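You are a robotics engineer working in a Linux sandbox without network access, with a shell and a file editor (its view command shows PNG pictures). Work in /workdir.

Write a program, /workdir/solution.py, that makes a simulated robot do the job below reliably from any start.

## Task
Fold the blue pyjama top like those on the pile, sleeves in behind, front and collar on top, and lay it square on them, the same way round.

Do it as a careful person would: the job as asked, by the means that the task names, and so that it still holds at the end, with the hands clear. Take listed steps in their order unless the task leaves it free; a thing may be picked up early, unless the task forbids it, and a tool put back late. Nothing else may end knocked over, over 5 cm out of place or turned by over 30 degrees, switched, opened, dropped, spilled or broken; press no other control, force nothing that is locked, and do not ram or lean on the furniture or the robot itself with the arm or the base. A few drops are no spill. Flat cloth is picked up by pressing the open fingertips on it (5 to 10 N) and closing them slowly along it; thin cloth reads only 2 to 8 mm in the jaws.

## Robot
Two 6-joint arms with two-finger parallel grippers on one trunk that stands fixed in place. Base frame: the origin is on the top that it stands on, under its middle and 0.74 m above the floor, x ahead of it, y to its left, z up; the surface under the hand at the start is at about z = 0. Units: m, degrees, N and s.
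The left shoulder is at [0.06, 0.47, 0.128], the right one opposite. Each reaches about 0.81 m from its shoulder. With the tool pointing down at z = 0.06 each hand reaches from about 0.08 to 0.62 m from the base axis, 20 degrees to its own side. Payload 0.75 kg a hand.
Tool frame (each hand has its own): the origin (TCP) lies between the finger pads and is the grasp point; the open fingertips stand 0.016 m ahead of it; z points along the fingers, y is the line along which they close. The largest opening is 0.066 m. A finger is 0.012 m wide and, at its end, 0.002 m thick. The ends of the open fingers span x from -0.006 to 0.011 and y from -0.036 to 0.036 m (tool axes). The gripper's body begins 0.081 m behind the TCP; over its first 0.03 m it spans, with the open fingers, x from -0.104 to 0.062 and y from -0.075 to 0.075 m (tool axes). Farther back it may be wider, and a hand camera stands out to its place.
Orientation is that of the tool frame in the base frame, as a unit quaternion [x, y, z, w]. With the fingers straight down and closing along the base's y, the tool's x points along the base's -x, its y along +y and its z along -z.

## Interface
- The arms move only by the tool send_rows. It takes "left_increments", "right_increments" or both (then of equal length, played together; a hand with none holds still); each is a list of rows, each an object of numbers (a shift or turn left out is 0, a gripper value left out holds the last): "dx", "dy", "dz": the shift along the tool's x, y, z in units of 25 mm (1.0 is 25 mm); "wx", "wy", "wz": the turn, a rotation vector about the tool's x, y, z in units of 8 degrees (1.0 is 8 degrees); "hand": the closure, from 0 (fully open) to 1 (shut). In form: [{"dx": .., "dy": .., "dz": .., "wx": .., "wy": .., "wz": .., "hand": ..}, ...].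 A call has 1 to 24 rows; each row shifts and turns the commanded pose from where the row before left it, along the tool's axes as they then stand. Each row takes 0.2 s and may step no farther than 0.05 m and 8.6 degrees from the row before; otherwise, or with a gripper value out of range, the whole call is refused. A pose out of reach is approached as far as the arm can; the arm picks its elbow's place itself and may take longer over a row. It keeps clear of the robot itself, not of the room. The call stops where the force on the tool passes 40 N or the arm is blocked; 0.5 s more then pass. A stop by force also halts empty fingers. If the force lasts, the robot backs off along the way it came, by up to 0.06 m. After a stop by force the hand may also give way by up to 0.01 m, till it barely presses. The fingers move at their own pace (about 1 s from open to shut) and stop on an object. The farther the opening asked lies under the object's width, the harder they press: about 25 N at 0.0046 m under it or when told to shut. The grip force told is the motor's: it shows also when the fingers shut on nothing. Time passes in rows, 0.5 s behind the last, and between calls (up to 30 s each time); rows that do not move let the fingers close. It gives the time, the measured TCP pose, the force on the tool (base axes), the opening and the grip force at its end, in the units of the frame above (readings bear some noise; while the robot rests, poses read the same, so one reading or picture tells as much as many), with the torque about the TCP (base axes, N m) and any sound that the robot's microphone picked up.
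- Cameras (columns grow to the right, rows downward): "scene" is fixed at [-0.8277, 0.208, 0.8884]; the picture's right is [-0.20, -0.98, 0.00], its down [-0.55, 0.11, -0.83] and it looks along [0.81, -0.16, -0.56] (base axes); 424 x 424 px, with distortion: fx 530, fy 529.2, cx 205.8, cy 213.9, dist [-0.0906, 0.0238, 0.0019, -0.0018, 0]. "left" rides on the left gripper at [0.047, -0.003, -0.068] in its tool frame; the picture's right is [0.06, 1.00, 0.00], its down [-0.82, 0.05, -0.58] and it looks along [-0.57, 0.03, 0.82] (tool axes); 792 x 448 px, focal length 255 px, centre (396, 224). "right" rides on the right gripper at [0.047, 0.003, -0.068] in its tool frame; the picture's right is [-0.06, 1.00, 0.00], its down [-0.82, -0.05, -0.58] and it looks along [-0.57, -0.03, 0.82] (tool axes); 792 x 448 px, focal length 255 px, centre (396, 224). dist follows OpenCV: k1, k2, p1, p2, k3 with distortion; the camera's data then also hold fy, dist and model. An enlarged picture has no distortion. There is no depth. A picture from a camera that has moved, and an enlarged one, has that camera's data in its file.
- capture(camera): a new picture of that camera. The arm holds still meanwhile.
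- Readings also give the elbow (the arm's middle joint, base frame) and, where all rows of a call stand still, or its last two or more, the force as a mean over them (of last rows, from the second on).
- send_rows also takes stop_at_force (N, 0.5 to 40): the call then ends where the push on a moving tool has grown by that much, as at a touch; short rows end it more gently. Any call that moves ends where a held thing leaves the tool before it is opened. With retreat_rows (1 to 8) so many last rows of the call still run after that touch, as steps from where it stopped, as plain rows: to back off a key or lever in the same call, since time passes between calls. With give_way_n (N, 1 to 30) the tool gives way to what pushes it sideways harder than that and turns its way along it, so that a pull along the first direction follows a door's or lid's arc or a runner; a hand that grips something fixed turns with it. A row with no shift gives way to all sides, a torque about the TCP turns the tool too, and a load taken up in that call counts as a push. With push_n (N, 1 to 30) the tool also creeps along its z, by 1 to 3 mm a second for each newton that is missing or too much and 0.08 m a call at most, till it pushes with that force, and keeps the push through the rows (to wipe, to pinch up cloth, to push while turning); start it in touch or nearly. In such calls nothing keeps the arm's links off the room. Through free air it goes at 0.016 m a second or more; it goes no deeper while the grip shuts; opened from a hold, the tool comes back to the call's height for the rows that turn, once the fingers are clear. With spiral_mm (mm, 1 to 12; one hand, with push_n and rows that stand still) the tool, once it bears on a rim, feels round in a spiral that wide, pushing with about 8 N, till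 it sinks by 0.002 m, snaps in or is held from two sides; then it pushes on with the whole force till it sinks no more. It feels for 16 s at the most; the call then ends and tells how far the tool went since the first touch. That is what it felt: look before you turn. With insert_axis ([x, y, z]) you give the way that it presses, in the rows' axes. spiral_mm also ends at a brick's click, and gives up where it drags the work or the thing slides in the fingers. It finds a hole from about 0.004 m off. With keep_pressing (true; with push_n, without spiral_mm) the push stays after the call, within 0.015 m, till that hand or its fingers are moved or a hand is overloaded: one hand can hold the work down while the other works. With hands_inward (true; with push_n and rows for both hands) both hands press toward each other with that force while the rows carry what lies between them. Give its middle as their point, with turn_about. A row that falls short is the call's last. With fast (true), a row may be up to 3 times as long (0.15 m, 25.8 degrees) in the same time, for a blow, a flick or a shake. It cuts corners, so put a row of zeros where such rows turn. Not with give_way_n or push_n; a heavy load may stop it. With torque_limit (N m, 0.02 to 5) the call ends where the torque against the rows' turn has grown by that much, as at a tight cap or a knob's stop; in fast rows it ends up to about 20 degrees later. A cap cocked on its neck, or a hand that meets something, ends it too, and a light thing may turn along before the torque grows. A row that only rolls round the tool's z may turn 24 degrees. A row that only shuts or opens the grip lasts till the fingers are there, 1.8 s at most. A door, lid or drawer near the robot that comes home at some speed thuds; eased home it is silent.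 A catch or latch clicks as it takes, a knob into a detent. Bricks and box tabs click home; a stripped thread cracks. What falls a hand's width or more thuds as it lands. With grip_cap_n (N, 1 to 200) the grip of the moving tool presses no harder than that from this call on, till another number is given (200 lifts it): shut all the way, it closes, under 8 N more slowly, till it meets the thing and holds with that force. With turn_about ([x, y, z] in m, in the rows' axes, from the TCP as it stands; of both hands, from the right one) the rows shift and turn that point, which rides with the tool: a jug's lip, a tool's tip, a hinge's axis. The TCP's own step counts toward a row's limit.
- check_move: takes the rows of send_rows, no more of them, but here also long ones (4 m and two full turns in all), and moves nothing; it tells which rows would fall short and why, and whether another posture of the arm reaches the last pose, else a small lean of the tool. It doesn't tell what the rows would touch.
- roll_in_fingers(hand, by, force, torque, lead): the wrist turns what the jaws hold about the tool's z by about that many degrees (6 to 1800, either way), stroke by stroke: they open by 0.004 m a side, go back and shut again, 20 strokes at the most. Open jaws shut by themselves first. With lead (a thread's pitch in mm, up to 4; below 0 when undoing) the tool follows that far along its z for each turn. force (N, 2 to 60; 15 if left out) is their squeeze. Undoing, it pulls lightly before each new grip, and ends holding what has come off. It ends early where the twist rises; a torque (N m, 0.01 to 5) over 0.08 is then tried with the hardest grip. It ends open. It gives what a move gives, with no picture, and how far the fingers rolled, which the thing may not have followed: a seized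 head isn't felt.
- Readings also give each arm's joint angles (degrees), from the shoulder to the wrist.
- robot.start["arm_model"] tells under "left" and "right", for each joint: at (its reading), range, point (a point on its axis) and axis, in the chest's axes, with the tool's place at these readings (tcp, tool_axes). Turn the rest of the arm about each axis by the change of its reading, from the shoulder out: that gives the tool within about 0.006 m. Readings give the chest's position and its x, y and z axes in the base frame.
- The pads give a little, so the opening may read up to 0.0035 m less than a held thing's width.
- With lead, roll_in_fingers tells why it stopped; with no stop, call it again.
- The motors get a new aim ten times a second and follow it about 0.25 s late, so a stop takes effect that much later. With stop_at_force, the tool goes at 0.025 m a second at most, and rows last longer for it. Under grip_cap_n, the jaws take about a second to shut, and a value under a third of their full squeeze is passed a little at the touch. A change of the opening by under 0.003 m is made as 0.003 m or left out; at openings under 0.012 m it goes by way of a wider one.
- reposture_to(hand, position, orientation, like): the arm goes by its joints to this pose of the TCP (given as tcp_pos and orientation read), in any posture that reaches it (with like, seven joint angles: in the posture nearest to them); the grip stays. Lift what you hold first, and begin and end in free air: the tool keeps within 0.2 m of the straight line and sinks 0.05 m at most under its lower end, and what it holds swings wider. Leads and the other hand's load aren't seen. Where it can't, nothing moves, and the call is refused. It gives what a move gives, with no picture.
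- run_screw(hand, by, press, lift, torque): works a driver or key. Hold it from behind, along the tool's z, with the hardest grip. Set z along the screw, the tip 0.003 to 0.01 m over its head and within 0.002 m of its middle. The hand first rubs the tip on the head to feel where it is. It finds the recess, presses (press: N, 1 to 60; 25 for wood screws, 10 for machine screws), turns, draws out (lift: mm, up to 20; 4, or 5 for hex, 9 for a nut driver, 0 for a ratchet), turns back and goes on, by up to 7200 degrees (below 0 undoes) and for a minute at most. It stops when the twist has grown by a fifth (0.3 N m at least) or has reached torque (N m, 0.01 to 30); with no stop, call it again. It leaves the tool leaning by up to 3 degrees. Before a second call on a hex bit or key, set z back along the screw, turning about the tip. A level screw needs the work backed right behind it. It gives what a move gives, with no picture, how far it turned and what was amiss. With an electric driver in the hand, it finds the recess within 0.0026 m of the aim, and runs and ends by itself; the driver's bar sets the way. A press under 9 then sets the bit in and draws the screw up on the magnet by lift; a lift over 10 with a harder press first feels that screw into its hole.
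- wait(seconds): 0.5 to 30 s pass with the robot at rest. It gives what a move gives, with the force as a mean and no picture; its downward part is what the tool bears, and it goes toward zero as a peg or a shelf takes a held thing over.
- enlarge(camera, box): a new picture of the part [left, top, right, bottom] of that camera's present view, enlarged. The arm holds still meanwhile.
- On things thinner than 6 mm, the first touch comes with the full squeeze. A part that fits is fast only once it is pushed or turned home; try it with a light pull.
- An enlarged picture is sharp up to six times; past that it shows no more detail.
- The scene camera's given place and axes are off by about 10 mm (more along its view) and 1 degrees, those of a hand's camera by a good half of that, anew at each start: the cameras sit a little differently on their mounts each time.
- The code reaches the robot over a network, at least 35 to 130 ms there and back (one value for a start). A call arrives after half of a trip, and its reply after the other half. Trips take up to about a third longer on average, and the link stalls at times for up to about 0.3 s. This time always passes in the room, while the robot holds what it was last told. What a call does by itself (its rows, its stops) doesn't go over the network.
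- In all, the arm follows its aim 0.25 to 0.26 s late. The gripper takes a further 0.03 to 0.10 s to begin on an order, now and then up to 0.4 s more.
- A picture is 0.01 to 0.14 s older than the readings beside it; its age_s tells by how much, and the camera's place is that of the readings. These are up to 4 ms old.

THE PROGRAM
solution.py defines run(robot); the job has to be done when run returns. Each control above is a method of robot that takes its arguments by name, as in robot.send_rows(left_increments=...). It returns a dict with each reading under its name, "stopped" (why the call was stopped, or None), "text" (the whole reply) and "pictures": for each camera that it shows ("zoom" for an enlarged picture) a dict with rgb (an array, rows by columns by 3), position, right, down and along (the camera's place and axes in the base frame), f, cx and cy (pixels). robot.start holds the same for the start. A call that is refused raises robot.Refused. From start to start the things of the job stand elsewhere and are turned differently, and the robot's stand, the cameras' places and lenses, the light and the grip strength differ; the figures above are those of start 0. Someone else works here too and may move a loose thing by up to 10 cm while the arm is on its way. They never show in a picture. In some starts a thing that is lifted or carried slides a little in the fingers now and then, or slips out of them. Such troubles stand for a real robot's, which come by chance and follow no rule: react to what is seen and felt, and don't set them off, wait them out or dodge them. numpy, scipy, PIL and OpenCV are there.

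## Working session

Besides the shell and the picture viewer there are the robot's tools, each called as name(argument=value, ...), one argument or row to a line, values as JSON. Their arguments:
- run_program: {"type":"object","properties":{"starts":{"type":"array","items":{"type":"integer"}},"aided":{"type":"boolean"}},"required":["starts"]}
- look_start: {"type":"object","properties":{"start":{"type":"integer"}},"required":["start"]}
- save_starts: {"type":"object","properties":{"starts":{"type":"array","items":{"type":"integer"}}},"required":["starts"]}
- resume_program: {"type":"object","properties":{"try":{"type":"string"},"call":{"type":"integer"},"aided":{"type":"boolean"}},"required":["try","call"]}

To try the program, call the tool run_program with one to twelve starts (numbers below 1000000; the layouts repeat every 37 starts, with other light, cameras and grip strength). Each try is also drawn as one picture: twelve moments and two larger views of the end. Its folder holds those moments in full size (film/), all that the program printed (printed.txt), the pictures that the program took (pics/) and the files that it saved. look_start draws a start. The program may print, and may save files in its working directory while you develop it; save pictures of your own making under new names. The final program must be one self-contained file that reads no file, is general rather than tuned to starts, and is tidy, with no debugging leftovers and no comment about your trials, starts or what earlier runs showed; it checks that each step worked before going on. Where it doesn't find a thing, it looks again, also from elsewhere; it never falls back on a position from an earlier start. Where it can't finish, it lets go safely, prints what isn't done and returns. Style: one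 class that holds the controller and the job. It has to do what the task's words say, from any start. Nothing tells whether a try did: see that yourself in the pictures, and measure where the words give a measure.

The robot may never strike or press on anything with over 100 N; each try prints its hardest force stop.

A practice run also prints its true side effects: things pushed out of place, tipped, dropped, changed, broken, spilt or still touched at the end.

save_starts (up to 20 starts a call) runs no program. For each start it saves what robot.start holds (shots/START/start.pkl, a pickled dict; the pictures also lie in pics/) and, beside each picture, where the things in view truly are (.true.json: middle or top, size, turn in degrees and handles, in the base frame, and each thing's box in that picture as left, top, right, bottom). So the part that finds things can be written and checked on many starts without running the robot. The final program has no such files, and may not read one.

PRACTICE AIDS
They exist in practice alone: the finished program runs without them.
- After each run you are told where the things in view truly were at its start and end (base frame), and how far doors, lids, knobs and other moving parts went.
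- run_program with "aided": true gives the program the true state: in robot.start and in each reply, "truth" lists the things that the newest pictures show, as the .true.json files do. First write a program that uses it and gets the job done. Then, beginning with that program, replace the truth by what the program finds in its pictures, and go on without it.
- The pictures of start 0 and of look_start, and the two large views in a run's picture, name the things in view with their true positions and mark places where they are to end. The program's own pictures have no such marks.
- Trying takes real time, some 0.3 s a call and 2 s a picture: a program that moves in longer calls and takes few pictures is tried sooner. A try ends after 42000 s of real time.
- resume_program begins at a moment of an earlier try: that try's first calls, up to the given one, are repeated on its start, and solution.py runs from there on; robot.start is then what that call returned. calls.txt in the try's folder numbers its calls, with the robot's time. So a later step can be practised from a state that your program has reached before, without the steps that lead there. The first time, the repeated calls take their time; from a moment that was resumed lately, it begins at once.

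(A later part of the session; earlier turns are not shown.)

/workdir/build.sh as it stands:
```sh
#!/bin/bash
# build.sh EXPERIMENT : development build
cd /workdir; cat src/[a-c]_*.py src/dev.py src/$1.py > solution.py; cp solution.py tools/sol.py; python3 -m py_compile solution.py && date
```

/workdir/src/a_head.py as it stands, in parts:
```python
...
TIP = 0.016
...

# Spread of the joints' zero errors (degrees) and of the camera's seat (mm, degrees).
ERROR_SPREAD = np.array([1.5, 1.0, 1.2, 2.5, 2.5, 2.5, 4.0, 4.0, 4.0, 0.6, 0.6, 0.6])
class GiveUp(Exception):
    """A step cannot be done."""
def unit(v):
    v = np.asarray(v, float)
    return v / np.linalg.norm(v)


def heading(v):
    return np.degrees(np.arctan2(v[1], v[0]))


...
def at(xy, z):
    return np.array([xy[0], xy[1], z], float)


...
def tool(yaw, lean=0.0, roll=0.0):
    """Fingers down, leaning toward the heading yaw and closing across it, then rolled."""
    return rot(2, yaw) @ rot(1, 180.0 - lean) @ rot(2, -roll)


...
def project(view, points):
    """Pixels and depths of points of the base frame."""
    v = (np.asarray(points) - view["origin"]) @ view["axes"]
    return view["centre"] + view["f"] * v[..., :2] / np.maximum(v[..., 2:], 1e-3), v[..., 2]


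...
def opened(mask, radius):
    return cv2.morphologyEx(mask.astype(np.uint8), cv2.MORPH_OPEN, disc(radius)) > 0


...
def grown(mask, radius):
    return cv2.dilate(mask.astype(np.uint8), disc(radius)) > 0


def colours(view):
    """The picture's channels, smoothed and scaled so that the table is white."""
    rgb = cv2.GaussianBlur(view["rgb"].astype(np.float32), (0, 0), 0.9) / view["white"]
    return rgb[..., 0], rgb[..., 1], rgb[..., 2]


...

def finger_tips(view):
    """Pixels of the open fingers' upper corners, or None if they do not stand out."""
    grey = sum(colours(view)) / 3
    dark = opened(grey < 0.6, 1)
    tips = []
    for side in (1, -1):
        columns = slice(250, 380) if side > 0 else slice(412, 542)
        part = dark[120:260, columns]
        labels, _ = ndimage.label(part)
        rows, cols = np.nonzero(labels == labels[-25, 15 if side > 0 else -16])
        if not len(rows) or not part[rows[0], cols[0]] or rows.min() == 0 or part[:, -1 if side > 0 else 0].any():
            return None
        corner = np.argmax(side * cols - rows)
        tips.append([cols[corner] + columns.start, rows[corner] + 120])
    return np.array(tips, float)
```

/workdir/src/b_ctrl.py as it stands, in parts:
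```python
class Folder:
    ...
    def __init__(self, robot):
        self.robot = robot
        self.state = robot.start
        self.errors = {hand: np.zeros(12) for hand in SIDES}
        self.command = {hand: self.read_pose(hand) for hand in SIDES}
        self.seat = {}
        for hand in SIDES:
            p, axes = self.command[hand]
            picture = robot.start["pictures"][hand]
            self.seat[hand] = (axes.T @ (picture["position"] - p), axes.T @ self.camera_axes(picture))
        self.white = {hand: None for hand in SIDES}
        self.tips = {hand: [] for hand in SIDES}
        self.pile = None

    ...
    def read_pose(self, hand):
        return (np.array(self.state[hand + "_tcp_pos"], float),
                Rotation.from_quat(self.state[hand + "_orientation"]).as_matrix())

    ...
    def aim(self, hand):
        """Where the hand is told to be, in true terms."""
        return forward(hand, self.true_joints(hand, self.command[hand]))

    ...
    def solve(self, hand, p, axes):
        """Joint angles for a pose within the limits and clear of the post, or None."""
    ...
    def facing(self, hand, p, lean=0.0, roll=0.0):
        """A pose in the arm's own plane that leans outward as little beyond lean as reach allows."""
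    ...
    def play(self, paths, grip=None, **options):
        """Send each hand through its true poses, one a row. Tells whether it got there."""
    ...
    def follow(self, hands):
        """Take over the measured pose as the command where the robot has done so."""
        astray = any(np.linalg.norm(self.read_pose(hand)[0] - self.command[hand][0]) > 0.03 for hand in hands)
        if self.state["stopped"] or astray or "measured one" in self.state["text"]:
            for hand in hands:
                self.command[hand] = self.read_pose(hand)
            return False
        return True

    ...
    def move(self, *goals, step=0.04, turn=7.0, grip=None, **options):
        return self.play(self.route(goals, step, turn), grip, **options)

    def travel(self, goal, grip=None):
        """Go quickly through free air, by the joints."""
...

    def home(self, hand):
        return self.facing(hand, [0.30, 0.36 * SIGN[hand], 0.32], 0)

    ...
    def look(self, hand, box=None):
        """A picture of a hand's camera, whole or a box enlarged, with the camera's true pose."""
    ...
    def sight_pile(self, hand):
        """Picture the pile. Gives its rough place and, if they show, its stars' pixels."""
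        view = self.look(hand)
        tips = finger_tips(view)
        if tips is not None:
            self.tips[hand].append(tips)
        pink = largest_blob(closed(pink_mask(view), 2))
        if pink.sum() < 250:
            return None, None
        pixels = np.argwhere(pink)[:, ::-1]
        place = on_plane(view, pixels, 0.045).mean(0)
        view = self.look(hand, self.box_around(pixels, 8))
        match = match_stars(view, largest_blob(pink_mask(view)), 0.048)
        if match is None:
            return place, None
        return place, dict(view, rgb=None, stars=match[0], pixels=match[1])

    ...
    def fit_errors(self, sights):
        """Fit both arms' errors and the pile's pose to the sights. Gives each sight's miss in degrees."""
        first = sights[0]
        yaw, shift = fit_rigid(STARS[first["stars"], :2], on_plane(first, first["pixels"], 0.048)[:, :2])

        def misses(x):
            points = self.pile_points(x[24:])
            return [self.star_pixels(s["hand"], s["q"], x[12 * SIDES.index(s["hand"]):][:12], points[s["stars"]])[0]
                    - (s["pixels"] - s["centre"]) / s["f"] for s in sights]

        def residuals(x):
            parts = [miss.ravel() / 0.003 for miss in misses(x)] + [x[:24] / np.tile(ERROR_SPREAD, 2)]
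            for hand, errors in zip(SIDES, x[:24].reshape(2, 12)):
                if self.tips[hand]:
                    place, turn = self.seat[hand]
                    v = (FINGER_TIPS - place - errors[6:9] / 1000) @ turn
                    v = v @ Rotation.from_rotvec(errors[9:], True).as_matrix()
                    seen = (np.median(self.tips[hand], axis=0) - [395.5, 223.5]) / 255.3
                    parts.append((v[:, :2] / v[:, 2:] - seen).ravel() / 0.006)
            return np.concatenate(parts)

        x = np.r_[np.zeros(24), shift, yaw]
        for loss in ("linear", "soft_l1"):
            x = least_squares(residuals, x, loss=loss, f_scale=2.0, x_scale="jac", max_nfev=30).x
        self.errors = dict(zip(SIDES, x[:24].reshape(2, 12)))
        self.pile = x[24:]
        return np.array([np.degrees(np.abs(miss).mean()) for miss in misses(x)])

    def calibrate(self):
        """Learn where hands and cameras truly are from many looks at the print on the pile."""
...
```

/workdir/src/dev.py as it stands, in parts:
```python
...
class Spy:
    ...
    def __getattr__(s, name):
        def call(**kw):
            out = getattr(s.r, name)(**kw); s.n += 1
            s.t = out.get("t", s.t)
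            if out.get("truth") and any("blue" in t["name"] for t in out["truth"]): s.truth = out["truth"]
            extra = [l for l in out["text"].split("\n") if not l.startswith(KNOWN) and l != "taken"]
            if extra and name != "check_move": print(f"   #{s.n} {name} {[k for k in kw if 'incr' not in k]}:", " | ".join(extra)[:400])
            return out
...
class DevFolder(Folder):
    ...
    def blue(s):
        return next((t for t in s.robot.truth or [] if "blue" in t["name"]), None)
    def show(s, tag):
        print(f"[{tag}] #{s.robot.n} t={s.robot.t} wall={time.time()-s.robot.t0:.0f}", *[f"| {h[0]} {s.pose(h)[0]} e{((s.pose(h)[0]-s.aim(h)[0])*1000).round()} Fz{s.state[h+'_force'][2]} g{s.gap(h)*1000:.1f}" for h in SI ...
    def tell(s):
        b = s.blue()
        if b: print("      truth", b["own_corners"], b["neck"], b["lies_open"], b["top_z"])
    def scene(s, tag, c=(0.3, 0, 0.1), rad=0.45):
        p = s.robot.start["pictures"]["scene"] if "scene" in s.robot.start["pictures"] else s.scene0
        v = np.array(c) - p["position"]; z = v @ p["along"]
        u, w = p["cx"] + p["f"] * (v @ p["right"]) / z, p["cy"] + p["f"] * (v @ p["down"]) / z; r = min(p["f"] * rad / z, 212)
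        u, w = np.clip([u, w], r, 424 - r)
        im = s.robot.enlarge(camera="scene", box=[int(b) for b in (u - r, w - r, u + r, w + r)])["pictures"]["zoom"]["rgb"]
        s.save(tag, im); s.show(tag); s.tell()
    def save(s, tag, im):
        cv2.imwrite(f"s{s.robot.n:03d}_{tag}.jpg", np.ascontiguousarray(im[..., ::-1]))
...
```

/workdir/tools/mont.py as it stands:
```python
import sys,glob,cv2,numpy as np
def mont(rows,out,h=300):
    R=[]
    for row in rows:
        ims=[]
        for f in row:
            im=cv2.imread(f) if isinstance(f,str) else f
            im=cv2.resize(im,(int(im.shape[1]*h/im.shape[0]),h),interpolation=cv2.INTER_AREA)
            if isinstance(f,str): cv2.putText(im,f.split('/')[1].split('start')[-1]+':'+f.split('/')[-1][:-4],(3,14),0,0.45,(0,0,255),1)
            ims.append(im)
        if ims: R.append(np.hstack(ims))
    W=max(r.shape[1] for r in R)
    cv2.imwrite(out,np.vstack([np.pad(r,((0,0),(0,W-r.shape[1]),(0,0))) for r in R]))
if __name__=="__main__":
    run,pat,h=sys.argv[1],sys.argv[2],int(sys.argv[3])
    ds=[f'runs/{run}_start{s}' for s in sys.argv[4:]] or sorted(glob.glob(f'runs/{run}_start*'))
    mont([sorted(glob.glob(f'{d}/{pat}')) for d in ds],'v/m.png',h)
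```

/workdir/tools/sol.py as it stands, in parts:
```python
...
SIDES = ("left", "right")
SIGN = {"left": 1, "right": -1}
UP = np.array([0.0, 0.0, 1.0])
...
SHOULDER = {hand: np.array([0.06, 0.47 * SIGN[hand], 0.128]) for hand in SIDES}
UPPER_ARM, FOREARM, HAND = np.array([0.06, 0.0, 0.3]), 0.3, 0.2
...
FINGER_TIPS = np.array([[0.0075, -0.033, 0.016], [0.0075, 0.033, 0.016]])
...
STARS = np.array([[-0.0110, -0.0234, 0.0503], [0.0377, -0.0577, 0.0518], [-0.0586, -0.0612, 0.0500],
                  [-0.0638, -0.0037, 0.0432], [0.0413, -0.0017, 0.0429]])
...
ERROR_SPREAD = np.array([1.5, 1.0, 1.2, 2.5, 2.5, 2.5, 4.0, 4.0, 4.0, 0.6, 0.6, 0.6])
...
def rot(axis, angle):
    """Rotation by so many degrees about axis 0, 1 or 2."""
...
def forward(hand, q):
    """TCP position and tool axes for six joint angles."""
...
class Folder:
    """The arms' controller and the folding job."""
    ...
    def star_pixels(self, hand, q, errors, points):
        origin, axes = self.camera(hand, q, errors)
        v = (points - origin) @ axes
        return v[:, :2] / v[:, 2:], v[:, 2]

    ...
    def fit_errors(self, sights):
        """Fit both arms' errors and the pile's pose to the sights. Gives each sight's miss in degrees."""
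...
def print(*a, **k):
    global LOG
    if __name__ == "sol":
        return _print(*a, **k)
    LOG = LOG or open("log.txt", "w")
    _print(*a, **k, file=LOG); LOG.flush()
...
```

```bash
cd /workdir && cut -c1-330 runs/007_start0/log.txt | head -24; grep -h "#.*send_rows" runs/007*/log.txt | grep -v push_n | cut -c1-300 | head -8
cat > tools/cal4.py <<'EOF'
import sys,glob; sys.path.insert(0,'tools')
from sol import *
from scipy.sparse import lil_matrix
from scipy.optimize._numdiff import approx_derivative,group_columns
D=[pickle.load(open(p,'rb')) for p in sorted(glob.glob('runs/007*/cal.pkl'))]
def grav(h,q):
    s=-SIGN[h]; u=rot(2,s*q[0])@rot(1,q[1]); fo=u@rot(1,q[2]-90); r4=fo@rot(0,s*q[3]); p,R=forward(h,q); e=SHOULDER[h]+u@UPPER_ARM; w=e+.3*fo[:,0]
    pts=[SHOULDER[h]]*2+[e,w,w,w]; ax=[s*UP,u[:,1],u[:,1],s*fo[:,0],r4[:,1],s*R[:,2]]
    ms=[(0.8,SHOULDER[h]*.3+e*.7,1),(0.3,e*.65+w*.35,2),(0.4,e*.25+w*.75,3),(0.12,w*.8+p*.2,4),(0.5,w*.5+p*.5-0.01*R[:,0],5)]
    return np.array([sum(np.cross(c-pts[j],[0,0,-9.81*m])@ax[j] for m,c,k in ms if k>=j) for j in range(6)])
F=[]
for d in D:
    f=Folder.__new__(Folder); f.seat=d['seat']; f.tips=d['tips']; m=f.fit_errors(d['sights']); F.append(f)
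    d['sights']=[s for s,x in zip(d['sights'],m) if x<0.6]
    for s in d['sights']: s['g']=grav(s['hand'],s['q'])
    T=[t for t in d['truth'] if 'pink' in t['name']][0]; d['T']=T
    print(len(m),'miss',np.median(m).round(2),m.max().round(2),'pile err',(f.pile[:2]-T['centre'][:2])*1000,(f.pile[2]-T['yaw']).round(1),[len(f.tips[h]) for h in SIDES],'touch',[round(1000*((lambda p,R:min((p+R@[x,y,.016])[2] for x in(-.006,.011) for y in (-.035,.035)))(*forward(h,q+f.errors[h][:6]))),1) for h,q in d['touches']])
NG=15+3+6+6
def res(x,show=False):
    S=x[:15].reshape(5,3)/1000; tip=FINGER_TIPS+np.outer([1,1],[x[15],0,x[17]])/1000+np.outer([-1,1],[0,x[16],0])/1000; k=x[18:24]*K; b=x[24:30]*B; out=[]
    for i,(d,f) in enumerate(zip(D,F)):
        a=x[NG+27*i:][:27]; P=S@rot(2,a[26]).T+[a[24]/1000,a[25]/1000,0]; r=[]
        for s in d['sights']:
            e=a[12*SIDES.index(s['hand']):][:12]
            r.append((f.star_pixels(s['hand'],s['q']+k*s['g']+b*np.tanh(s['g']/.05),e,P[s['stars']])[0]-(s['pixels']-s['centre'])/s['f']).ravel()/.002)
        r=np.concatenate(r); o=[r,a[:24]/np.tile(ERROR_SPREAD,2),(a[24:26]-np.array(d['T']['centre'][:2])*1000)/1.,[(a[26]-d['T']['yaw'])/.4]]; tr=[]
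        for h,e in zip(SIDES,a[:24].reshape(2,12)):
            place,turn=f.seat[h]; v=(tip-place-e[6:9]/1000)@turn@Rotation.from_rotvec(e[9:],True).as_matrix()
            tr.append((v[:,:2]/v[:,2:]-(np.median(f.tips[h],0)-[395.5,223.5])/255.3).ravel()/.006)
        tz=[(lambda p,R:min((p+R@[x_,y,.016])[2] for x_ in(-.006,.011) for y in (-.035,.035)))(*forward(h,q+k*grav(h,q)+b*np.tanh(grav(h,q)/.05)+a[12*SIDES.index(h):][:6]))*1000 for h,q in d['touches']]
        if show: print('rms deg %.3f'%np.degrees(r.std()*.002),'tips',np.concatenate(tr).round(1),'tz',np.round(tz,1),'e',a[:24].round(1))
        out.append(np.concatenate(o+tr))
    return out
for K,B in ((0,0),(1,0),(1,1)):
    x0=np.r_[STARS.ravel()*1000,np.zeros(15),np.concatenate([np.r_[f.errors['left'],f.errors['right'],f.pile*[1000,1000,1]] for f in F])]
    sz=[len(r) for r in res(x0)]; J=lil_matrix((sum(sz)+15,len(x0)),dtype=int); J[:,:NG]=1
    for i in range(len(D)): J[sum(sz[:i]):sum(sz[:i+1]),NG+27*i:NG+27*i+27]=1
    fun=lambda x:np.concatenate(res(x)+[x[15:30]/3]); g=group_columns(J)
    r=least_squares(fun,x0,jac=lambda x:approx_derivative(fun,x,method='2-point',abs_step=1e-5,sparsity=(J,g)).toarray(),x_scale='jac',loss='soft_l1',f_scale=2,max_nfev=12)
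    print('cost',r.cost,r.x[:15].round(1),r.x[15:18],r.x[18:24],r.x[24:30]); 
    if K==B: res(r.x,True)
EOF
python3 tools/cal4.py
```

```text
   #4 enlarge ['camera', 'box']: 3.79 times; it has an f, cx and cy of its own
   #9 enlarge ['camera', 'box']: 1.98 times; it has an f, cx and cy of its own
   #13 enlarge ['camera', 'box']: 1.66 times; it has an f, cx and cy of its own
   #17 enlarge ['camera', 'box']: 2.08 times; it has an f, cx and cy of its own
   #21 enlarge ['camera', 'box']: 2.53 times; it has an f, cx and cy of its own
   #25 enlarge ['camera', 'box']: 1.86 times; it has an f, cx and cy of its own
   #29 enlarge ['camera', 'box']: 2.48 times; it has an f, cx and cy of its own
   #33 enlarge ['camera', 'box']: 3.47 times; it has an f, cx and cy of its own
   #37 enlarge ['camera', 'box']: 3.52 times; it has an f, cx and cy of its own
   #41 enlarge ['camera', 'box']: 2.78 times; it has an f, cx and cy of its own
   #45 enlarge ['camera', 'box']: 2.63 times; it has an f, cx and cy of its own
   #49 enlarge ['camera', 'box']: 2.24 times; it has an f, cx and cy of its own
   #53 enlarge ['camera', 'box']: 2.16 times; it has an f, cx and cy of its own
   #57 enlarge ['camera', 'box']: 1.76 times; it has an f, cx and cy of its own
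   #61 enlarge ['camera', 'box']: 1.97 times; it has an f, cx and cy of its own
   #67 enlarge ['camera', 'box']: 2.71 times; it has an f, cx and cy of its own
   #71 enlarge ['camera', 'box']: 2.30 times; it has an f, cx and cy of its own
   #75 enlarge ['camera', 'box']: 2.84 times; it has an f, cx and cy of its own
   #79 enlarge ['camera', 'box']: 3.58 times; it has an f, cx and cy of its own
   #83 enlarge ['camera', 'box']: 3.39 times; it has an f, cx and cy of its own
   #87 enlarge ['camera', 'box']: 4.48 times; it has an f, cx and cy of its own
   #91 enlarge ['camera', 'box']: 4.98 times; it has an f, cx and cy of its own
   #95 enlarge ['camera', 'box']: 2.92 times; it has an f, cx and cy of its own
   #99 enlarge ['camera', 'box']: 3.11 times; it has an f, cx and cy of its own
22 miss 0.06 7.27 pile err [ 1.973 -2.652] -1.4 [3, 3] touch [np.float64(-1.0), np.float64(7.8), np.float64(1.3), np.float64(8.5)]
19 miss 0.06 0.11 pile err [-2.691 -4.946] 0.5 [4, 4] touch [np.float64(-0.7), np.float64(7.2), np.float64(-4.0), np.float64(1.0)]
23 miss 0.05 0.21 pile err [11.477 -0.733] -0.8 [4, 7] touch [np.float64(9.8), np.float64(12.1), np.float64(0.9), np.float64(14.8)]
18 miss 0.04 0.11 pile err [-4.992  0.678] 0.0 [6, 6] touch [np.float64(9.0), np.float64(0.0), np.float64(6.4)]
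22 miss 0.05 0.26 pile err [ 3.698 -3.291] -0.7 [5, 4] touch [np.float64(0.3), np.float64(2.1), np.float64(1.6), np.float64(17.2)]
24 miss 0.07 0.12 pile err [-3.071  3.262] 1.4 [9, 6] touch [np.float64(2.1), np.float64(8.5), np.float64(2.0), np.float64(15.2)]
24 miss 0.06 8.22 pile err [-7.106  1.127] 0.5 [7, 4] touch [np.float64(-3.7), np.float64(2.4), np.float64(-1.2), np.float64(4.2)]
26 miss 0.07 4.14 pile err [ 5.722 -4.42 ] -1.1 [6, 6] touch [np.float64(1.7), np.float64(16.6), np.float64(2.2), np.float64(9.0)]
cost 524.3916855633313 [ -9.4 -20.9  49.2  39.8 -55.2  51.3 -56.5 -58.2  49.3 -61.6  -0.8  42.1  43.7   0.9  42.1] [-1.217  1.719  3.885] [-0.  0.  0.  0.  0.  0.] [-0.  0. -0. -0.  0.  0.]
rms deg 0.070 tips [ 1.1  0.9 -0.4  0.8  0.8 -0.   0.1 -0.2] tz [-1.3  7.6 -0.3  7.7] e [ 1.2  0.4 -0.9 -1.3 -3.4  3.4 -4.6 -1.  -2.7  0.4  0.1 -0.1 -1.8 -0.5  0.5  2.5 -0.  -0.9  2.7 -4.9 -3.7 -0.5 -0.3 -0.3]
rms deg 0.068 tips [-2.2 -0.7 11.8 -8.1 -1.6  1.1  2.8 -3. ] tz [-1.   6.9 -4.6  0.9] e [-1.2  0.1 -0.6  3.5  2.4 -0.3  2.3 -1.7 14.2 -0.7  0.5 -0.4  1.5 -0.5  1.5 -1.8 -1.5  1.9  3.6  2.2  2.  -0.  -0.  -1.7]
rms deg 0.075 tips [ 2.2  0.2  2.6 -0.  -0.1 -0.1  0.4 -0.4] tz [ 9.1 11.5  0.7 14.6] e [ 2.2  0.3 -0.5 -5.5 -2.7 -1.4 -2.   1.7  7.3 -0.1 -0.3 -0.3 -1.3  0.1  0.1  2.1  0.  -0.1  5.  -5.7 -1.9 -0.  -0.  -0. ]
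rms deg 0.055 tips [ 2.3  3.3  0.8  2.2  0.3  0.  -0.1  0.7] tz [ 8.6 -0.3  5.9] e [ 1.  -0.1  0.  -2.2  0.5  0.5 -5.5 -0.1 -6.2  0.4  0.5  0.2  0.4  0.2 -0.3 -1.5  1.6 -0.9 -6.  -2.2  5.1  0.3 -0.1  0.2]
rms deg 0.096 tips [ 2.1  0.9  0.3  1.3  0.6 -0.   0.  -0. ] tz [-0.6  1.7  1.4 17. ] e [ -0.1  -0.    0.    1.7  -1.8   3.1  10.6  -3.9 -14.   -0.4  -0.   -0.    0.7  -0.2   0.2  -3.4   0.1   1.6   2.2   3.7   0.9   0.   -0.2  -0.1]
rms deg 0.080 tips [-0.8 -0.3 -2.3 -0.4  0.4  0.1 -0.1  0.7] tz [ 1.5  8.   1.8 14.9] e [-0.5  0.1 -0.   0.   1.6 -4.1  6.8  0.2 -0.6  0.1  0.5  0.6  2.3  0.4 -0.6 -4.  -2.1 -3.3 -5.6 -2.7  4.2  0.4 -0.3 -0.1]
rms deg 0.099 tips [ 0.6  1.4 -0.6  0.8  0.8  0.2  0.2  0.3] tz [-3.8  2.3 -1.5  4.1] e [-0.2  0.3  0.7 -1.   0.6  1.7  6.6  1.5 -8.3  0.5  0.4 -0.  -0.1  0.2 -0.3  1.3  1.  -4.4 -2.2 -2.2 -5.6  0.3  0.2 -0. ]
rms deg 0.077 tips [ 1.2 -2.8  1.6 -2.8 -0.4 -0.5 -0.4 -0.8] tz [ 1.3 16.1  1.5  8.5] e [ 0.3 -0.  -0.2  1.5 -2.7 -1.1 -5.2  4.5  2.1 -0.1 -0.4 -0.3 -0.4  0.  -0.  -1.5  0.2 -0.5  7.8  2.4 -6.2  0.2  0.4  0.1]
cost 522.1026838887632 [ -9.2 -20.9  48.6  39.9 -55.2  50.6 -56.4 -58.3  48.6 -61.5  -0.9  41.5  43.8   0.9  41.4] [-1.075  1.569  3.964] [ 0.    -0.002  0.027  0.111  0.095  1.052] [ 0. -0. -0.  0.  0.  0.]
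cost 521.0864376660874 [ -9.2 -20.9  48.6  40.  -55.2  50.6 -56.4 -58.3  48.6 -61.4  -0.9  41.5  43.9   0.9  41.4] [-1.069  1.559  3.907] [ 0.    -0.003  0.033  0.109  0.11  -0.481] [-0.     0.126 -0.147 -0.001 -0.007  0.086]
rms deg 0.071 tips [ 1.   1.  -0.4  0.9  0.8 -0.1  0.1 -0.3] tz [-1.5  7.6 -0.6  7.6] e [ 1.2  0.4 -0.9 -1.3 -3.4  3.4 -4.6 -1.  -2.3  0.4  0.1 -0.1 -1.8 -0.6  0.5  2.5 -0.1 -0.9  2.6 -4.9 -3.2 -0.5 -0.3 -0.3]
rms deg 0.070 tips [-2.5 -0.5 11.7 -7.8 -1.5  1.2  2.6 -2.9] tz [-1.1  6.9 -4.9  0.8] e [-1.2  0.  -0.6  3.5  2.4 -0.4  2.3 -1.6 14.8 -0.7  0.5 -0.4  1.6 -0.6  1.6 -1.8 -1.5  1.9  3.7  2.2  2.3 -0.  -0.  -1.8]
rms deg 0.074 tips [ 2.1  0.1  2.7 -0.1  0.1 -0.1  0.4 -0.4] tz [ 8.9 11.4  0.7 14.6] e [ 2.2  0.2 -0.5 -5.5 -2.7 -1.4 -2.1  1.7  7.8 -0.1 -0.3 -0.3 -1.4  0.   0.1  2.1  0.  -0.2  5.  -5.7 -1.6 -0.  -0.  -0. ]
rms deg 0.054 tips [ 2.2  3.2  0.7  2.1  0.2 -0.  -0.1  0.6] tz [ 8.4 -0.2  5.9] e [ 1.  -0.1  0.1 -2.2  0.5  0.6 -5.5 -0.  -5.7  0.4  0.5  0.2  0.4  0.2 -0.3 -1.5  1.6 -0.9 -6.1 -2.2  5.5  0.4 -0.1  0.2]
rms deg 0.096 tips [ 2.2  0.9  0.3  1.2  0.7 -0.   0.1 -0. ] tz [-0.9  1.5  1.4 17. ] e [ -0.1  -0.1   0.    1.7  -1.8   3.1  10.5  -3.9 -13.5  -0.4  -0.   -0.    0.7  -0.2   0.2  -3.4   0.1   1.6   2.2   3.6   1.3   0.   -0.2  -0.1]
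rms deg 0.077 tips [-0.8 -0.4 -2.3 -0.5  0.5  0.  -0.1  0.7] tz [ 1.4  7.9  1.8 14.9] e [-0.6  0.1  0.   0.   1.6 -4.1  6.7  0.2 -0.2  0.1  0.5  0.6  2.3  0.3 -0.6 -3.9 -2.1 -3.3 -5.7 -2.8  4.5  0.4 -0.3 -0. ]
rms deg 0.099 tips [ 0.6  1.5 -0.7  0.9  0.8  0.2  0.3  0.3] tz [-4.2  2.1 -1.5  4.2] e [-0.2  0.2  0.8 -1.   0.6  1.7  6.6  1.6 -7.8  0.5  0.4 -0.  -0.1  0.2 -0.3  1.3  1.  -4.4 -2.3 -2.3 -5.1  0.3  0.2 -0. ]
rms deg 0.076 tips [ 1.1 -2.6  1.6 -2.6 -0.4 -0.6 -0.4 -0.8] tz [ 1.3 16.2  1.4  8.4] e [ 0.3 -0.1 -0.1  1.5 -2.7 -1.1 -5.   4.6  2.6 -0.1 -0.4 -0.3 -0.4 -0.1  0.  -1.5  0.2 -0.5  7.7  2.4 -5.7  0.2  0.4  0.1]
```

```bash
cd /workdir && sed -i 's/if extra and name != "check_move"/if extra and name not in ("check_move", "enlarge")/' src/dev.py; grep -v enlarge runs/007_start29/log.txt | tail -22 | cut -c1-300; grep -h "^{'left': (" runs/007*/log.txt | cut -c1-260; ls runs/007_start13/pics | wc -l; python3 -c "
import sys; sys.path.insert(0,'tools')
from mont import *
g=lambda s,p: sorted(glob.glob(f'runs/007_start{s}/pics/*{p}.png'))
mont([g(13,'left')[1:5],g(13,'zoom')[-4:],g(29,'zoom')[-4:]],'v/m.png',240)"
```

```text
[cal] #121 t=83.9 wall=90 | l [0.331 0.524 0.361] e[1. 2. 1.] Fz1.1 g66.0 | r [ 0.299 -0.36   0.322] e[-1. -0.  2.] Fz-4.6 g66.0
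[0.061 0.049 0.053 0.086 0.061 0.071 0.064 0.055 0.051 0.116 0.085 0.052 0.061 0.069 0.118 0.072 0.078 0.085 0.068 0.081 0.052 0.095 0.059 0.038]
{'left': array([-0.524, -0.011,  0.006,  0.056,  1.635, -4.114,  6.462,  0.097, -0.714,  0.169,  0.568,  0.603]), 'right': array([ 2.322,  0.368, -0.715, -3.934, -2.071, -3.277, -5.893, -2.726,  3.895,  0.382, -0.263, -0.053])}
[ 0.273  0.185 85.43 ]
{'left': (9, array([300., 190., 479., 198.]), array([ 4.475, 20.236,  9.358,  7.36 ])), 'right': (6, array([304., 175., 503., 163.]), array([ 0.   ,  0.   , 24.377, 17.516]))}
[above] #123 t=87.1 wall=92 | l [0.335 0.418 0.041] e[ 5. -2.  6.] Fz3.0 g66.0 | r [ 0.299 -0.36   0.322] e[-1.  0.  2.] Fz-3.3 g66.0
[push left 0] #124 t=89.2 wall=94 | l [0.335 0.418 0.019] e[  5.  -2. -16.] Fz3.7 g66.0 | r [ 0.299 -0.36   0.322] e[-1.  0.  2.] Fz-3.1 g66.0
[after] #125 t=90.0 wall=95 | l [0.335 0.418 0.018] e[  5.  -2. -17.] Fz3.9 g66.0 | r [ 0.299 -0.36   0.322] e[-1.  0.  2.] Fz-3.0 g66.0
[up] #126 t=91.7 wall=96 | l [0.331 0.419 0.206] e[  1.  -1. -29.] Fz-4.3 g66.0 | r [ 0.3   -0.36   0.322] e[-0.  0.  2.] Fz-2.4 g66.0
[above] #128 t=94.6 wall=98 | l [0.308 0.56  0.046] e[ 8. -0. 11.] Fz3.5 g66.0 | r [ 0.3   -0.36   0.323] e[-0.  0.  3.] Fz-1.0 g66.0
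[push left 0] #129 t=96.8 wall=100 | l [0.31  0.56  0.025] e[ 10.  -0. -10.] Fz3.8 g66.0 | r [ 0.3   -0.36   0.323] e[-0.  0.  3.] Fz-1.8 g66.0
[after] #130 t=97.5 wall=100 | l [0.31  0.56  0.025] e[ 10.  -0. -10.] Fz2.7 g66.0 | r [ 0.3   -0.359  0.323] e[-0.  1.  3.] Fz-0.9 g66.0
[up] #131 t=99.3 wall=102 | l [0.302 0.561 0.213] e[  2.   1. -22.] Fz-4.4 g66.0 | r [ 0.3   -0.359  0.323] e[-0.  1.  3.] Fz-1.0 g66.0
[above] #134 t=103.6 wall=105 | l [0.292 0.357 0.326] e[-8. -3.  6.] Fz-4.5 g66.0 | r [ 0.332 -0.419  0.041] e[2. 1. 6.] Fz3.2 g66.0
[push right 0] #135 t=105.7 wall=106 | l [0.292 0.357 0.326] e[-8. -3.  6.] Fz-3.6 g66.0 | r [ 0.331 -0.417  0.019] e[  1.   3. -16.] Fz2.7 g66.0
[after] #136 t=106.5 wall=107 | l [0.292 0.357 0.327] e[-8. -3.  7.] Fz-3.5 g66.0 | r [ 0.331 -0.417  0.019] e[  1.   3. -16.] Fz3.0 g66.0
[up] #137 t=108.2 wall=108 | l [0.292 0.357 0.327] e[-8. -3.  7.] Fz-2.9 g66.0 | r [ 0.327 -0.419  0.207] e[ -3.   1. -28.] Fz-3.5 g66.0
[above] #139 t=111.3 wall=110 | l [0.292 0.357 0.327] e[-8. -3.  7.] Fz-1.4 g66.0 | r [ 0.324 -0.297  0.048] e[ 4.  3. 13.] Fz2.9 g66.0
[push right 30] #140 t=113.5 wall=112 | l [0.293 0.357 0.327] e[-7. -3.  7.] Fz-1.9 g66.0 | r [ 0.326 -0.296  0.035] e[6. 4. 0.] Fz2.8 g66.0
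[after] #141 t=114.2 wall=112 | l [0.293 0.357 0.327] e[-7. -3.  7.] Fz-2.7 g66.0 | r [ 0.326 -0.296  0.035] e[6. 4. 0.] Fz3.5 g66.0
[up] #142 t=116.0 wall=113 | l [0.293 0.357 0.327] e[-7. -3.  7.] Fz-1.3 g66.0 | r [ 0.322 -0.299  0.223] e[  2.   1. -12.] Fz-3.8 g66.0
{'left': (3, array([308., 162., 493., 173.]), array([0.471, 0.471, 0.   , 0.   ])), 'right': (3, array([322., 181., 501., 172.]), array([0.   , 0.471, 0.471, 0.471]))}
{'left': (4, array([295. , 189. , 482.5, 213. ]), array([18.62 ,  7.361, 35.654, 24.242])), 'right': (4, array([301. , 188.5, 478.5, 190.5]), array([ 0.433,  0.5  , 41.391, 44.053]))}
{'left': (4, array([295. , 174.5, 493. , 186.5]), array([0.433, 0.829, 0.433, 0.829])), 'right': (7, array([323., 189., 500., 180.]), array([15.459,  1.75 ,  8.764,  4.199]))}
{'left': (6, array([302., 155., 483., 167.]), array([0.471, 0.   , 2.981, 9.994])), 'right': (6, array([302.5, 174. , 504.5, 161. ]), array([0.5  , 0.   , 0.745, 0.471]))}
{'left': (5, array([323., 179., 486., 187.]), array([0.  , 0.4 , 0.49, 0.  ])), 'right': (4, array([296., 188., 480., 178.]), array([ 0.433,  0.433, 17.037,  3.897]))}
{'left': (9, array([300., 190., 479., 198.]), array([ 4.475, 20.236,  9.358,  7.36 ])), 'right': (6, array([304., 175., 503., 163.]), array([ 0.   ,  0.   , 24.377, 17.516]))}
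{'left': (7, array([304., 182., 471., 192.]), array([0.35, 0.35, 0.35, 0.35])), 'right': (4, array([311., 172., 490., 162.]), array([0.   , 0.   , 0.433, 0.433]))}
{'left': (6, array([287., 158., 483., 170.]), array([34.649, 23.677,  0.   ,  0.   ])), 'right': (6, array([304., 194., 472., 185.]), array([0.943, 1.607, 0.   , 0.373]))}
124
```

View /workdir/v/m.png

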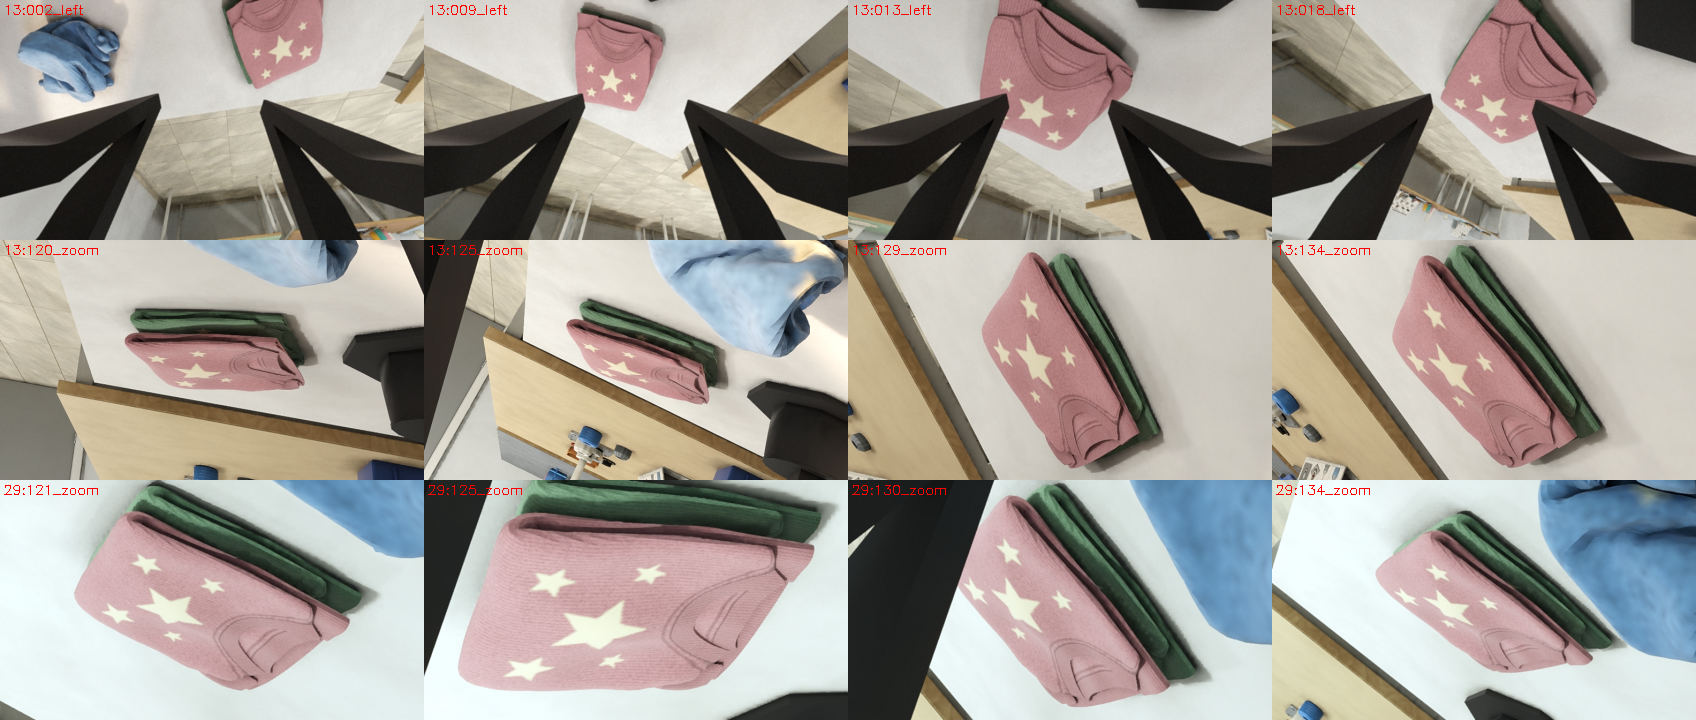

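```bash
cd /workdir && python3 - <<'EOF'
import re
a=open('src/a_head.py').read()
a=re.sub(r"STARS = np.array\(.*?\]\]\)", "STARS = np.array([[-0.0094, -0.0209, 0.0492], [0.0398, -0.0552, 0.0513], [-0.0565, -0.0582, 0.0493],\n                  [-0.0616, -0.0008, 0.0421], [0.0437, 0.0009, 0.0421]])", a, flags=re.S)
a=a[:a.index("def finger_tips")]+'''def finger_tips(brightest):
    """Pixels of the open fingers' upper corners, from each pixel's greatest brightness so far."""
    labels, _ = ndimage.label(opened(brightest[:300] < 0.55, 1))
    tips = []
    for side, column in ((1, 190), (-1, 600)):
        rows, cols = np.nonzero(labels == np.bincount(labels[200:260, column], minlength=2)[1:].argmax() + 1)
        if not len(rows):
            return None
        corner = np.argmax(side * cols - 1.5 * rows)
        tips.append([cols[corner], rows[corner]])
    tips = np.array(tips, float)
    return tips if (np.abs(tips - [[303, 175], [489, 175]]) < 45).all() else None


def to_cell(xy):
    """Column and row in the map of the table."""
    return (np.asarray(xy)[..., :2] - MAP_CORNER) / CELL


def to_spot(cell):
    return np.asarray(cell) * CELL + MAP_CORNER
'''
a=a.replace('''# Spread of''','''# The map of the table: its columns run along x and its rows along y.
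CELL, MAP_CORNER, MAP_SHAPE = 0.002, np.array([-0.2, -0.7]), (700, 450)
MAP = np.stack(np.meshgrid(np.arange(MAP_SHAPE[1]), np.arange(MAP_SHAPE[0])), -1) * CELL + MAP_CORNER

# Spread of''')
open('src/a_head.py','w').write(a)
b=open('src/b_ctrl.py').read()
b=b.replace("self.tips = {hand: [] for hand in SIDES}","self.brightest = {hand: np.zeros((448, 792), np.float32) for hand in SIDES}")
b=b.replace('''        tips = finger_tips(view)
        if tips is not None:
            self.tips[hand].append(tips)
''','''        self.brightest[hand] = np.maximum(self.brightest[hand], sum(colours(view)) / 3)
''')
b=b.replace('''                if self.tips[hand]:''','''                if tips[hand] is not None:''').replace("np.median(self.tips[hand], axis=0)","tips[hand]")
b=b.replace('''        first = sights[0]
''','''        first = sights[0]
        tips = {hand: finger_tips(self.brightest[hand]) for hand in SIDES}
''')
b=b.replace('''    def home(self, hand):''','''    def still(self, hands, rows):
        return {hand: [self.aim(hand)] * rows for hand in hands}

    def lifted(self, hands, height):
        return {hand: (self.aim(hand)[0] + height * UP, self.aim(hand)[1]) for hand in hands}

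    @staticmethod
    def touching(xy, axes, z=0.0):
        """The pose at which the fingertips stand on the level z at xy."""
        drop = max(-(axes @ [x, 0.0, TIP])[2] for x in (-0.006, 0.011))
        return at(xy, z + drop) - at(axes @ [0.0, 0.0, TIP], 0.0), axes

    def pinch_pose(self, hand, xy, across, lean=0.0, z=0.0):
        """A pose on xy that closes across the given heading and leans toward it by about lean."""
        offers = []
        for flip, tilt in itertools.product((0, 180), np.arange(-45, 46, 5.0)):
            pose = self.touching(xy, tool(across, tilt, flip), z)
            qs = [self.solve(hand, pose[0] + rise * UP, pose[1]) for rise in (-0.01, 0.07)]
            if all(q is not None and q[2] > 25 for q in qs) and (pose[1] @ [-0.104, 0, -0.097])[2] > 0.015:
                offers.append((abs(tilt - lean) + 0.1 * abs(qs[0][5]) + 0.05 * abs(qs[0][3]), pose))
        if not offers:
            raise GiveUp(f"the {hand} hand cannot pinch at {np.round(xy, 2)}")
        return min(offers, key=lambda offer: offer[0])[1]

    def press(self, hands, closure, force):
        """Push the fingertips down while the jaws take the given closures."""
        before = {hand: self.command[hand] for hand in hands}
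        done = self.play(self.still(hands, len(closure)), closure, push_n=force)
        for hand in hands if done else ():
            p, axes = before[hand]
            self.command[hand] = (p + axes[:, 2] * ((self.read_pose(hand)[0] - p) @ axes[:, 2] + 0.008), axes)

    def pinch(self, poses, opening=0.066, force=6.0):
        """Come down on the poses from above, press, and gather the cloth between the fingers."""
        start = 1 - opening / 0.066
        self.move({hand: (p + 0.004 * UP, axes) for hand, (p, axes) in poses.items()}, step=0.025, grip=start)
        self.press(list(poses), np.r_[np.full(4, start), np.linspace(start, 1, 2 + int(opening / 0.012))[1:], 1, 1], force)

    def home(self, hand):''')
b=b.replace('''        astray = any(np.linalg.norm(self.read_pose(hand)[0] - self.command[hand][0]) > 0.03 for hand in hands)''','''        astray = any(np.linalg.norm(self.read_pose(hand)[0] - self.command[hand][0]) > 0.035 for hand in hands)''')
b+='''
    # --------------------------------------------------------------- top view

    def from_above(self, view, z=0.004):
        """A picture laid onto the map of the table: its colours, and where it shows anything."""
        pixels, depth = project(view, np.dstack([MAP, np.full(MAP_SHAPE, z)]))
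        pixels = pixels.astype(np.float32)
        rgb = cv2.remap(view["rgb"].astype(np.float32) / view["white"], pixels, None, cv2.INTER_LINEAR)
        whole = dict(view, f=255.3, centre=np.array([395.5, 223.5]))
        free = (~grown(self.brightest[view["hand"]] < 0.55, 4)).astype(np.uint8)
        shown = cv2.remap(free, project(whole, np.dstack([MAP, np.full(MAP_SHAPE, z)]))[0].astype(np.float32), None,
                          cv2.INTER_NEAREST) > 0
        shown &= (depth > 0.05) & (pixels > 1).all(-1) & (pixels < [790, 446]).all(-1)
        return rgb, shown
'''
open('src/b_ctrl.py','w').write(b)
d=open('src/dev.py').read()
d=d.replace('''    def save(s''','''    def top(s, tag, c=(0.28, 0.0), d=0.27, z=0.36):
        s.travel({h: (np.array([c[0], c[1] + d * SIGN[h], z]), tool(-90 * SIGN[h], 6)) if s.solve(h, np.array([c[0], c[1] + d * SIGN[h], z]), tool(-90 * SIGN[h], 6)) is not None else s.facing(h, [c[0], c[1] + d * SIGN[h], z]) for h in SIDES}, 0)
        ims = []
        for h in SIDES:
            v = s.look(h); rgb, shown = s.from_above(v); ims.append(np.clip(rgb * shown[..., None] * 220, 0, 255).astype(np.uint8))
        ims = [np.ascontiguousarray(im.transpose(1, 0, 2)[::-1, ::-1]) for im in ims]
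        b = s.blue()
        for im in ims:
            for k, p in enumerate(b["own_corners"] + [b["neck"]] if b else []):
                cc = to_cell(np.array(p)); cv2.circle(im, (int(699 - cc[1]), int(449 - cc[0])), 2, (255, 0, 0) if k < 2 else (255, 255, 0), -1)
        s.save(tag, np.hstack([im[20:400, 100:600] for im in ims])); s.show(tag); s.tell()
    def save(s''')
open('src/dev.py','w').write(d)
EOF
cat > src/e5.py <<'EOF'
def experiment(f):
    T = f.blue(); key = [0.176142, 0.174050, 0.157157, 0.176076, 0.182174, 0.150179, 0.333177, 0.238116, 0.276093, 0.299121, 0.273069, 0.293140].index(round(T["centre"][0] + abs(T["centre"][1]) / 1000, 6))
    f.views = 8; m = f.calibrate(); f.show("cal"); print(m, f.pile, [finger_tips(f.brightest[h]) for h in SIDES])
    T = f.blue(); oc = np.array(T["own_corners"]); cs = dict(zip(SIDES, sorted([oc[0], oc[1]], key=lambda p: -p[1])))
    f.top("heap", np.array(T["centre"][:2]) * [0, 1] + [0.25, 0], 0.22, 0.3)
    ax = unit((cs["left"] - cs["right"])[:2])
    P = {h: f.pinch_pose(h, cs[h][:2] - SIGN[h] * 0.012 * ax, heading(-SIGN[h] * ax), 20) for h in SIDES}
    f.travel({h: (p + 0.12 * UP - 0.03 * R[:, 2], R) for h, (p, R) in P.items()})
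    f.pinch(P); f.show("pinched")
    y0 = -0.05 * np.sign(f.pile[1]); x0 = 0.33
    def both(x, z, w, lean=30): return {h: f.facing(h, [x, y0 + SIGN[h] * w, z], lean) for h in SIDES}
    f.move(f.lifted(SIDES, 0.06), both(0.3, 0.25, 0.16), both(x0, 0.5, 0.3, 50)); f.scene("w60", (x0, y0, 0.25))
    W = (0.36, 0.385, 0.40)[key % 3]
    f.move(both(x0, 0.5, W, 50), step=0.02); f.scene("wide", (x0, y0, 0.25))
    base = {h: f.aim(h) for h in SIDES}
    if key % 2:
        offs = [(0, 0, -0.12), (0, 0, -0.12), (0, 0, 0), (0, 0, 0)] * 3
    else:
        offs = [(0.06, 0, 0), (0.06, 0, 0), (-0.06, 0, 0), (-0.06, 0, 0)] * 3 + [(0, 0, 0)]
    f.play({h: [(base[h][0] + o, base[h][1]) for o in offs] for h in SIDES}, fast=True); f.scene("shaken", (x0, y0, 0.25))
    if key < 6:
        f.move(both(0.25, 0.42, W), both(0.3, 0.25, W), both(0.4, 0.13, W), both(0.52, 0.03, W - 0.02))
    else:
        f.move(both(0.55, 0.42, W), both(0.52, 0.25, W), both(0.4, 0.15, W), both(0.22, 0.09, W - 0.02))
    f.scene("laid", (x0, y0, 0.0))
    f.play(f.still(SIDES, 3), 0); f.move(f.lifted(SIDES, 0.1))
    f.top("end", (0.3, y0)); f.scene("end", (x0, y0, 0.0))
EOF
./build.sh e5
```

```text
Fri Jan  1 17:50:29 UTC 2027
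```

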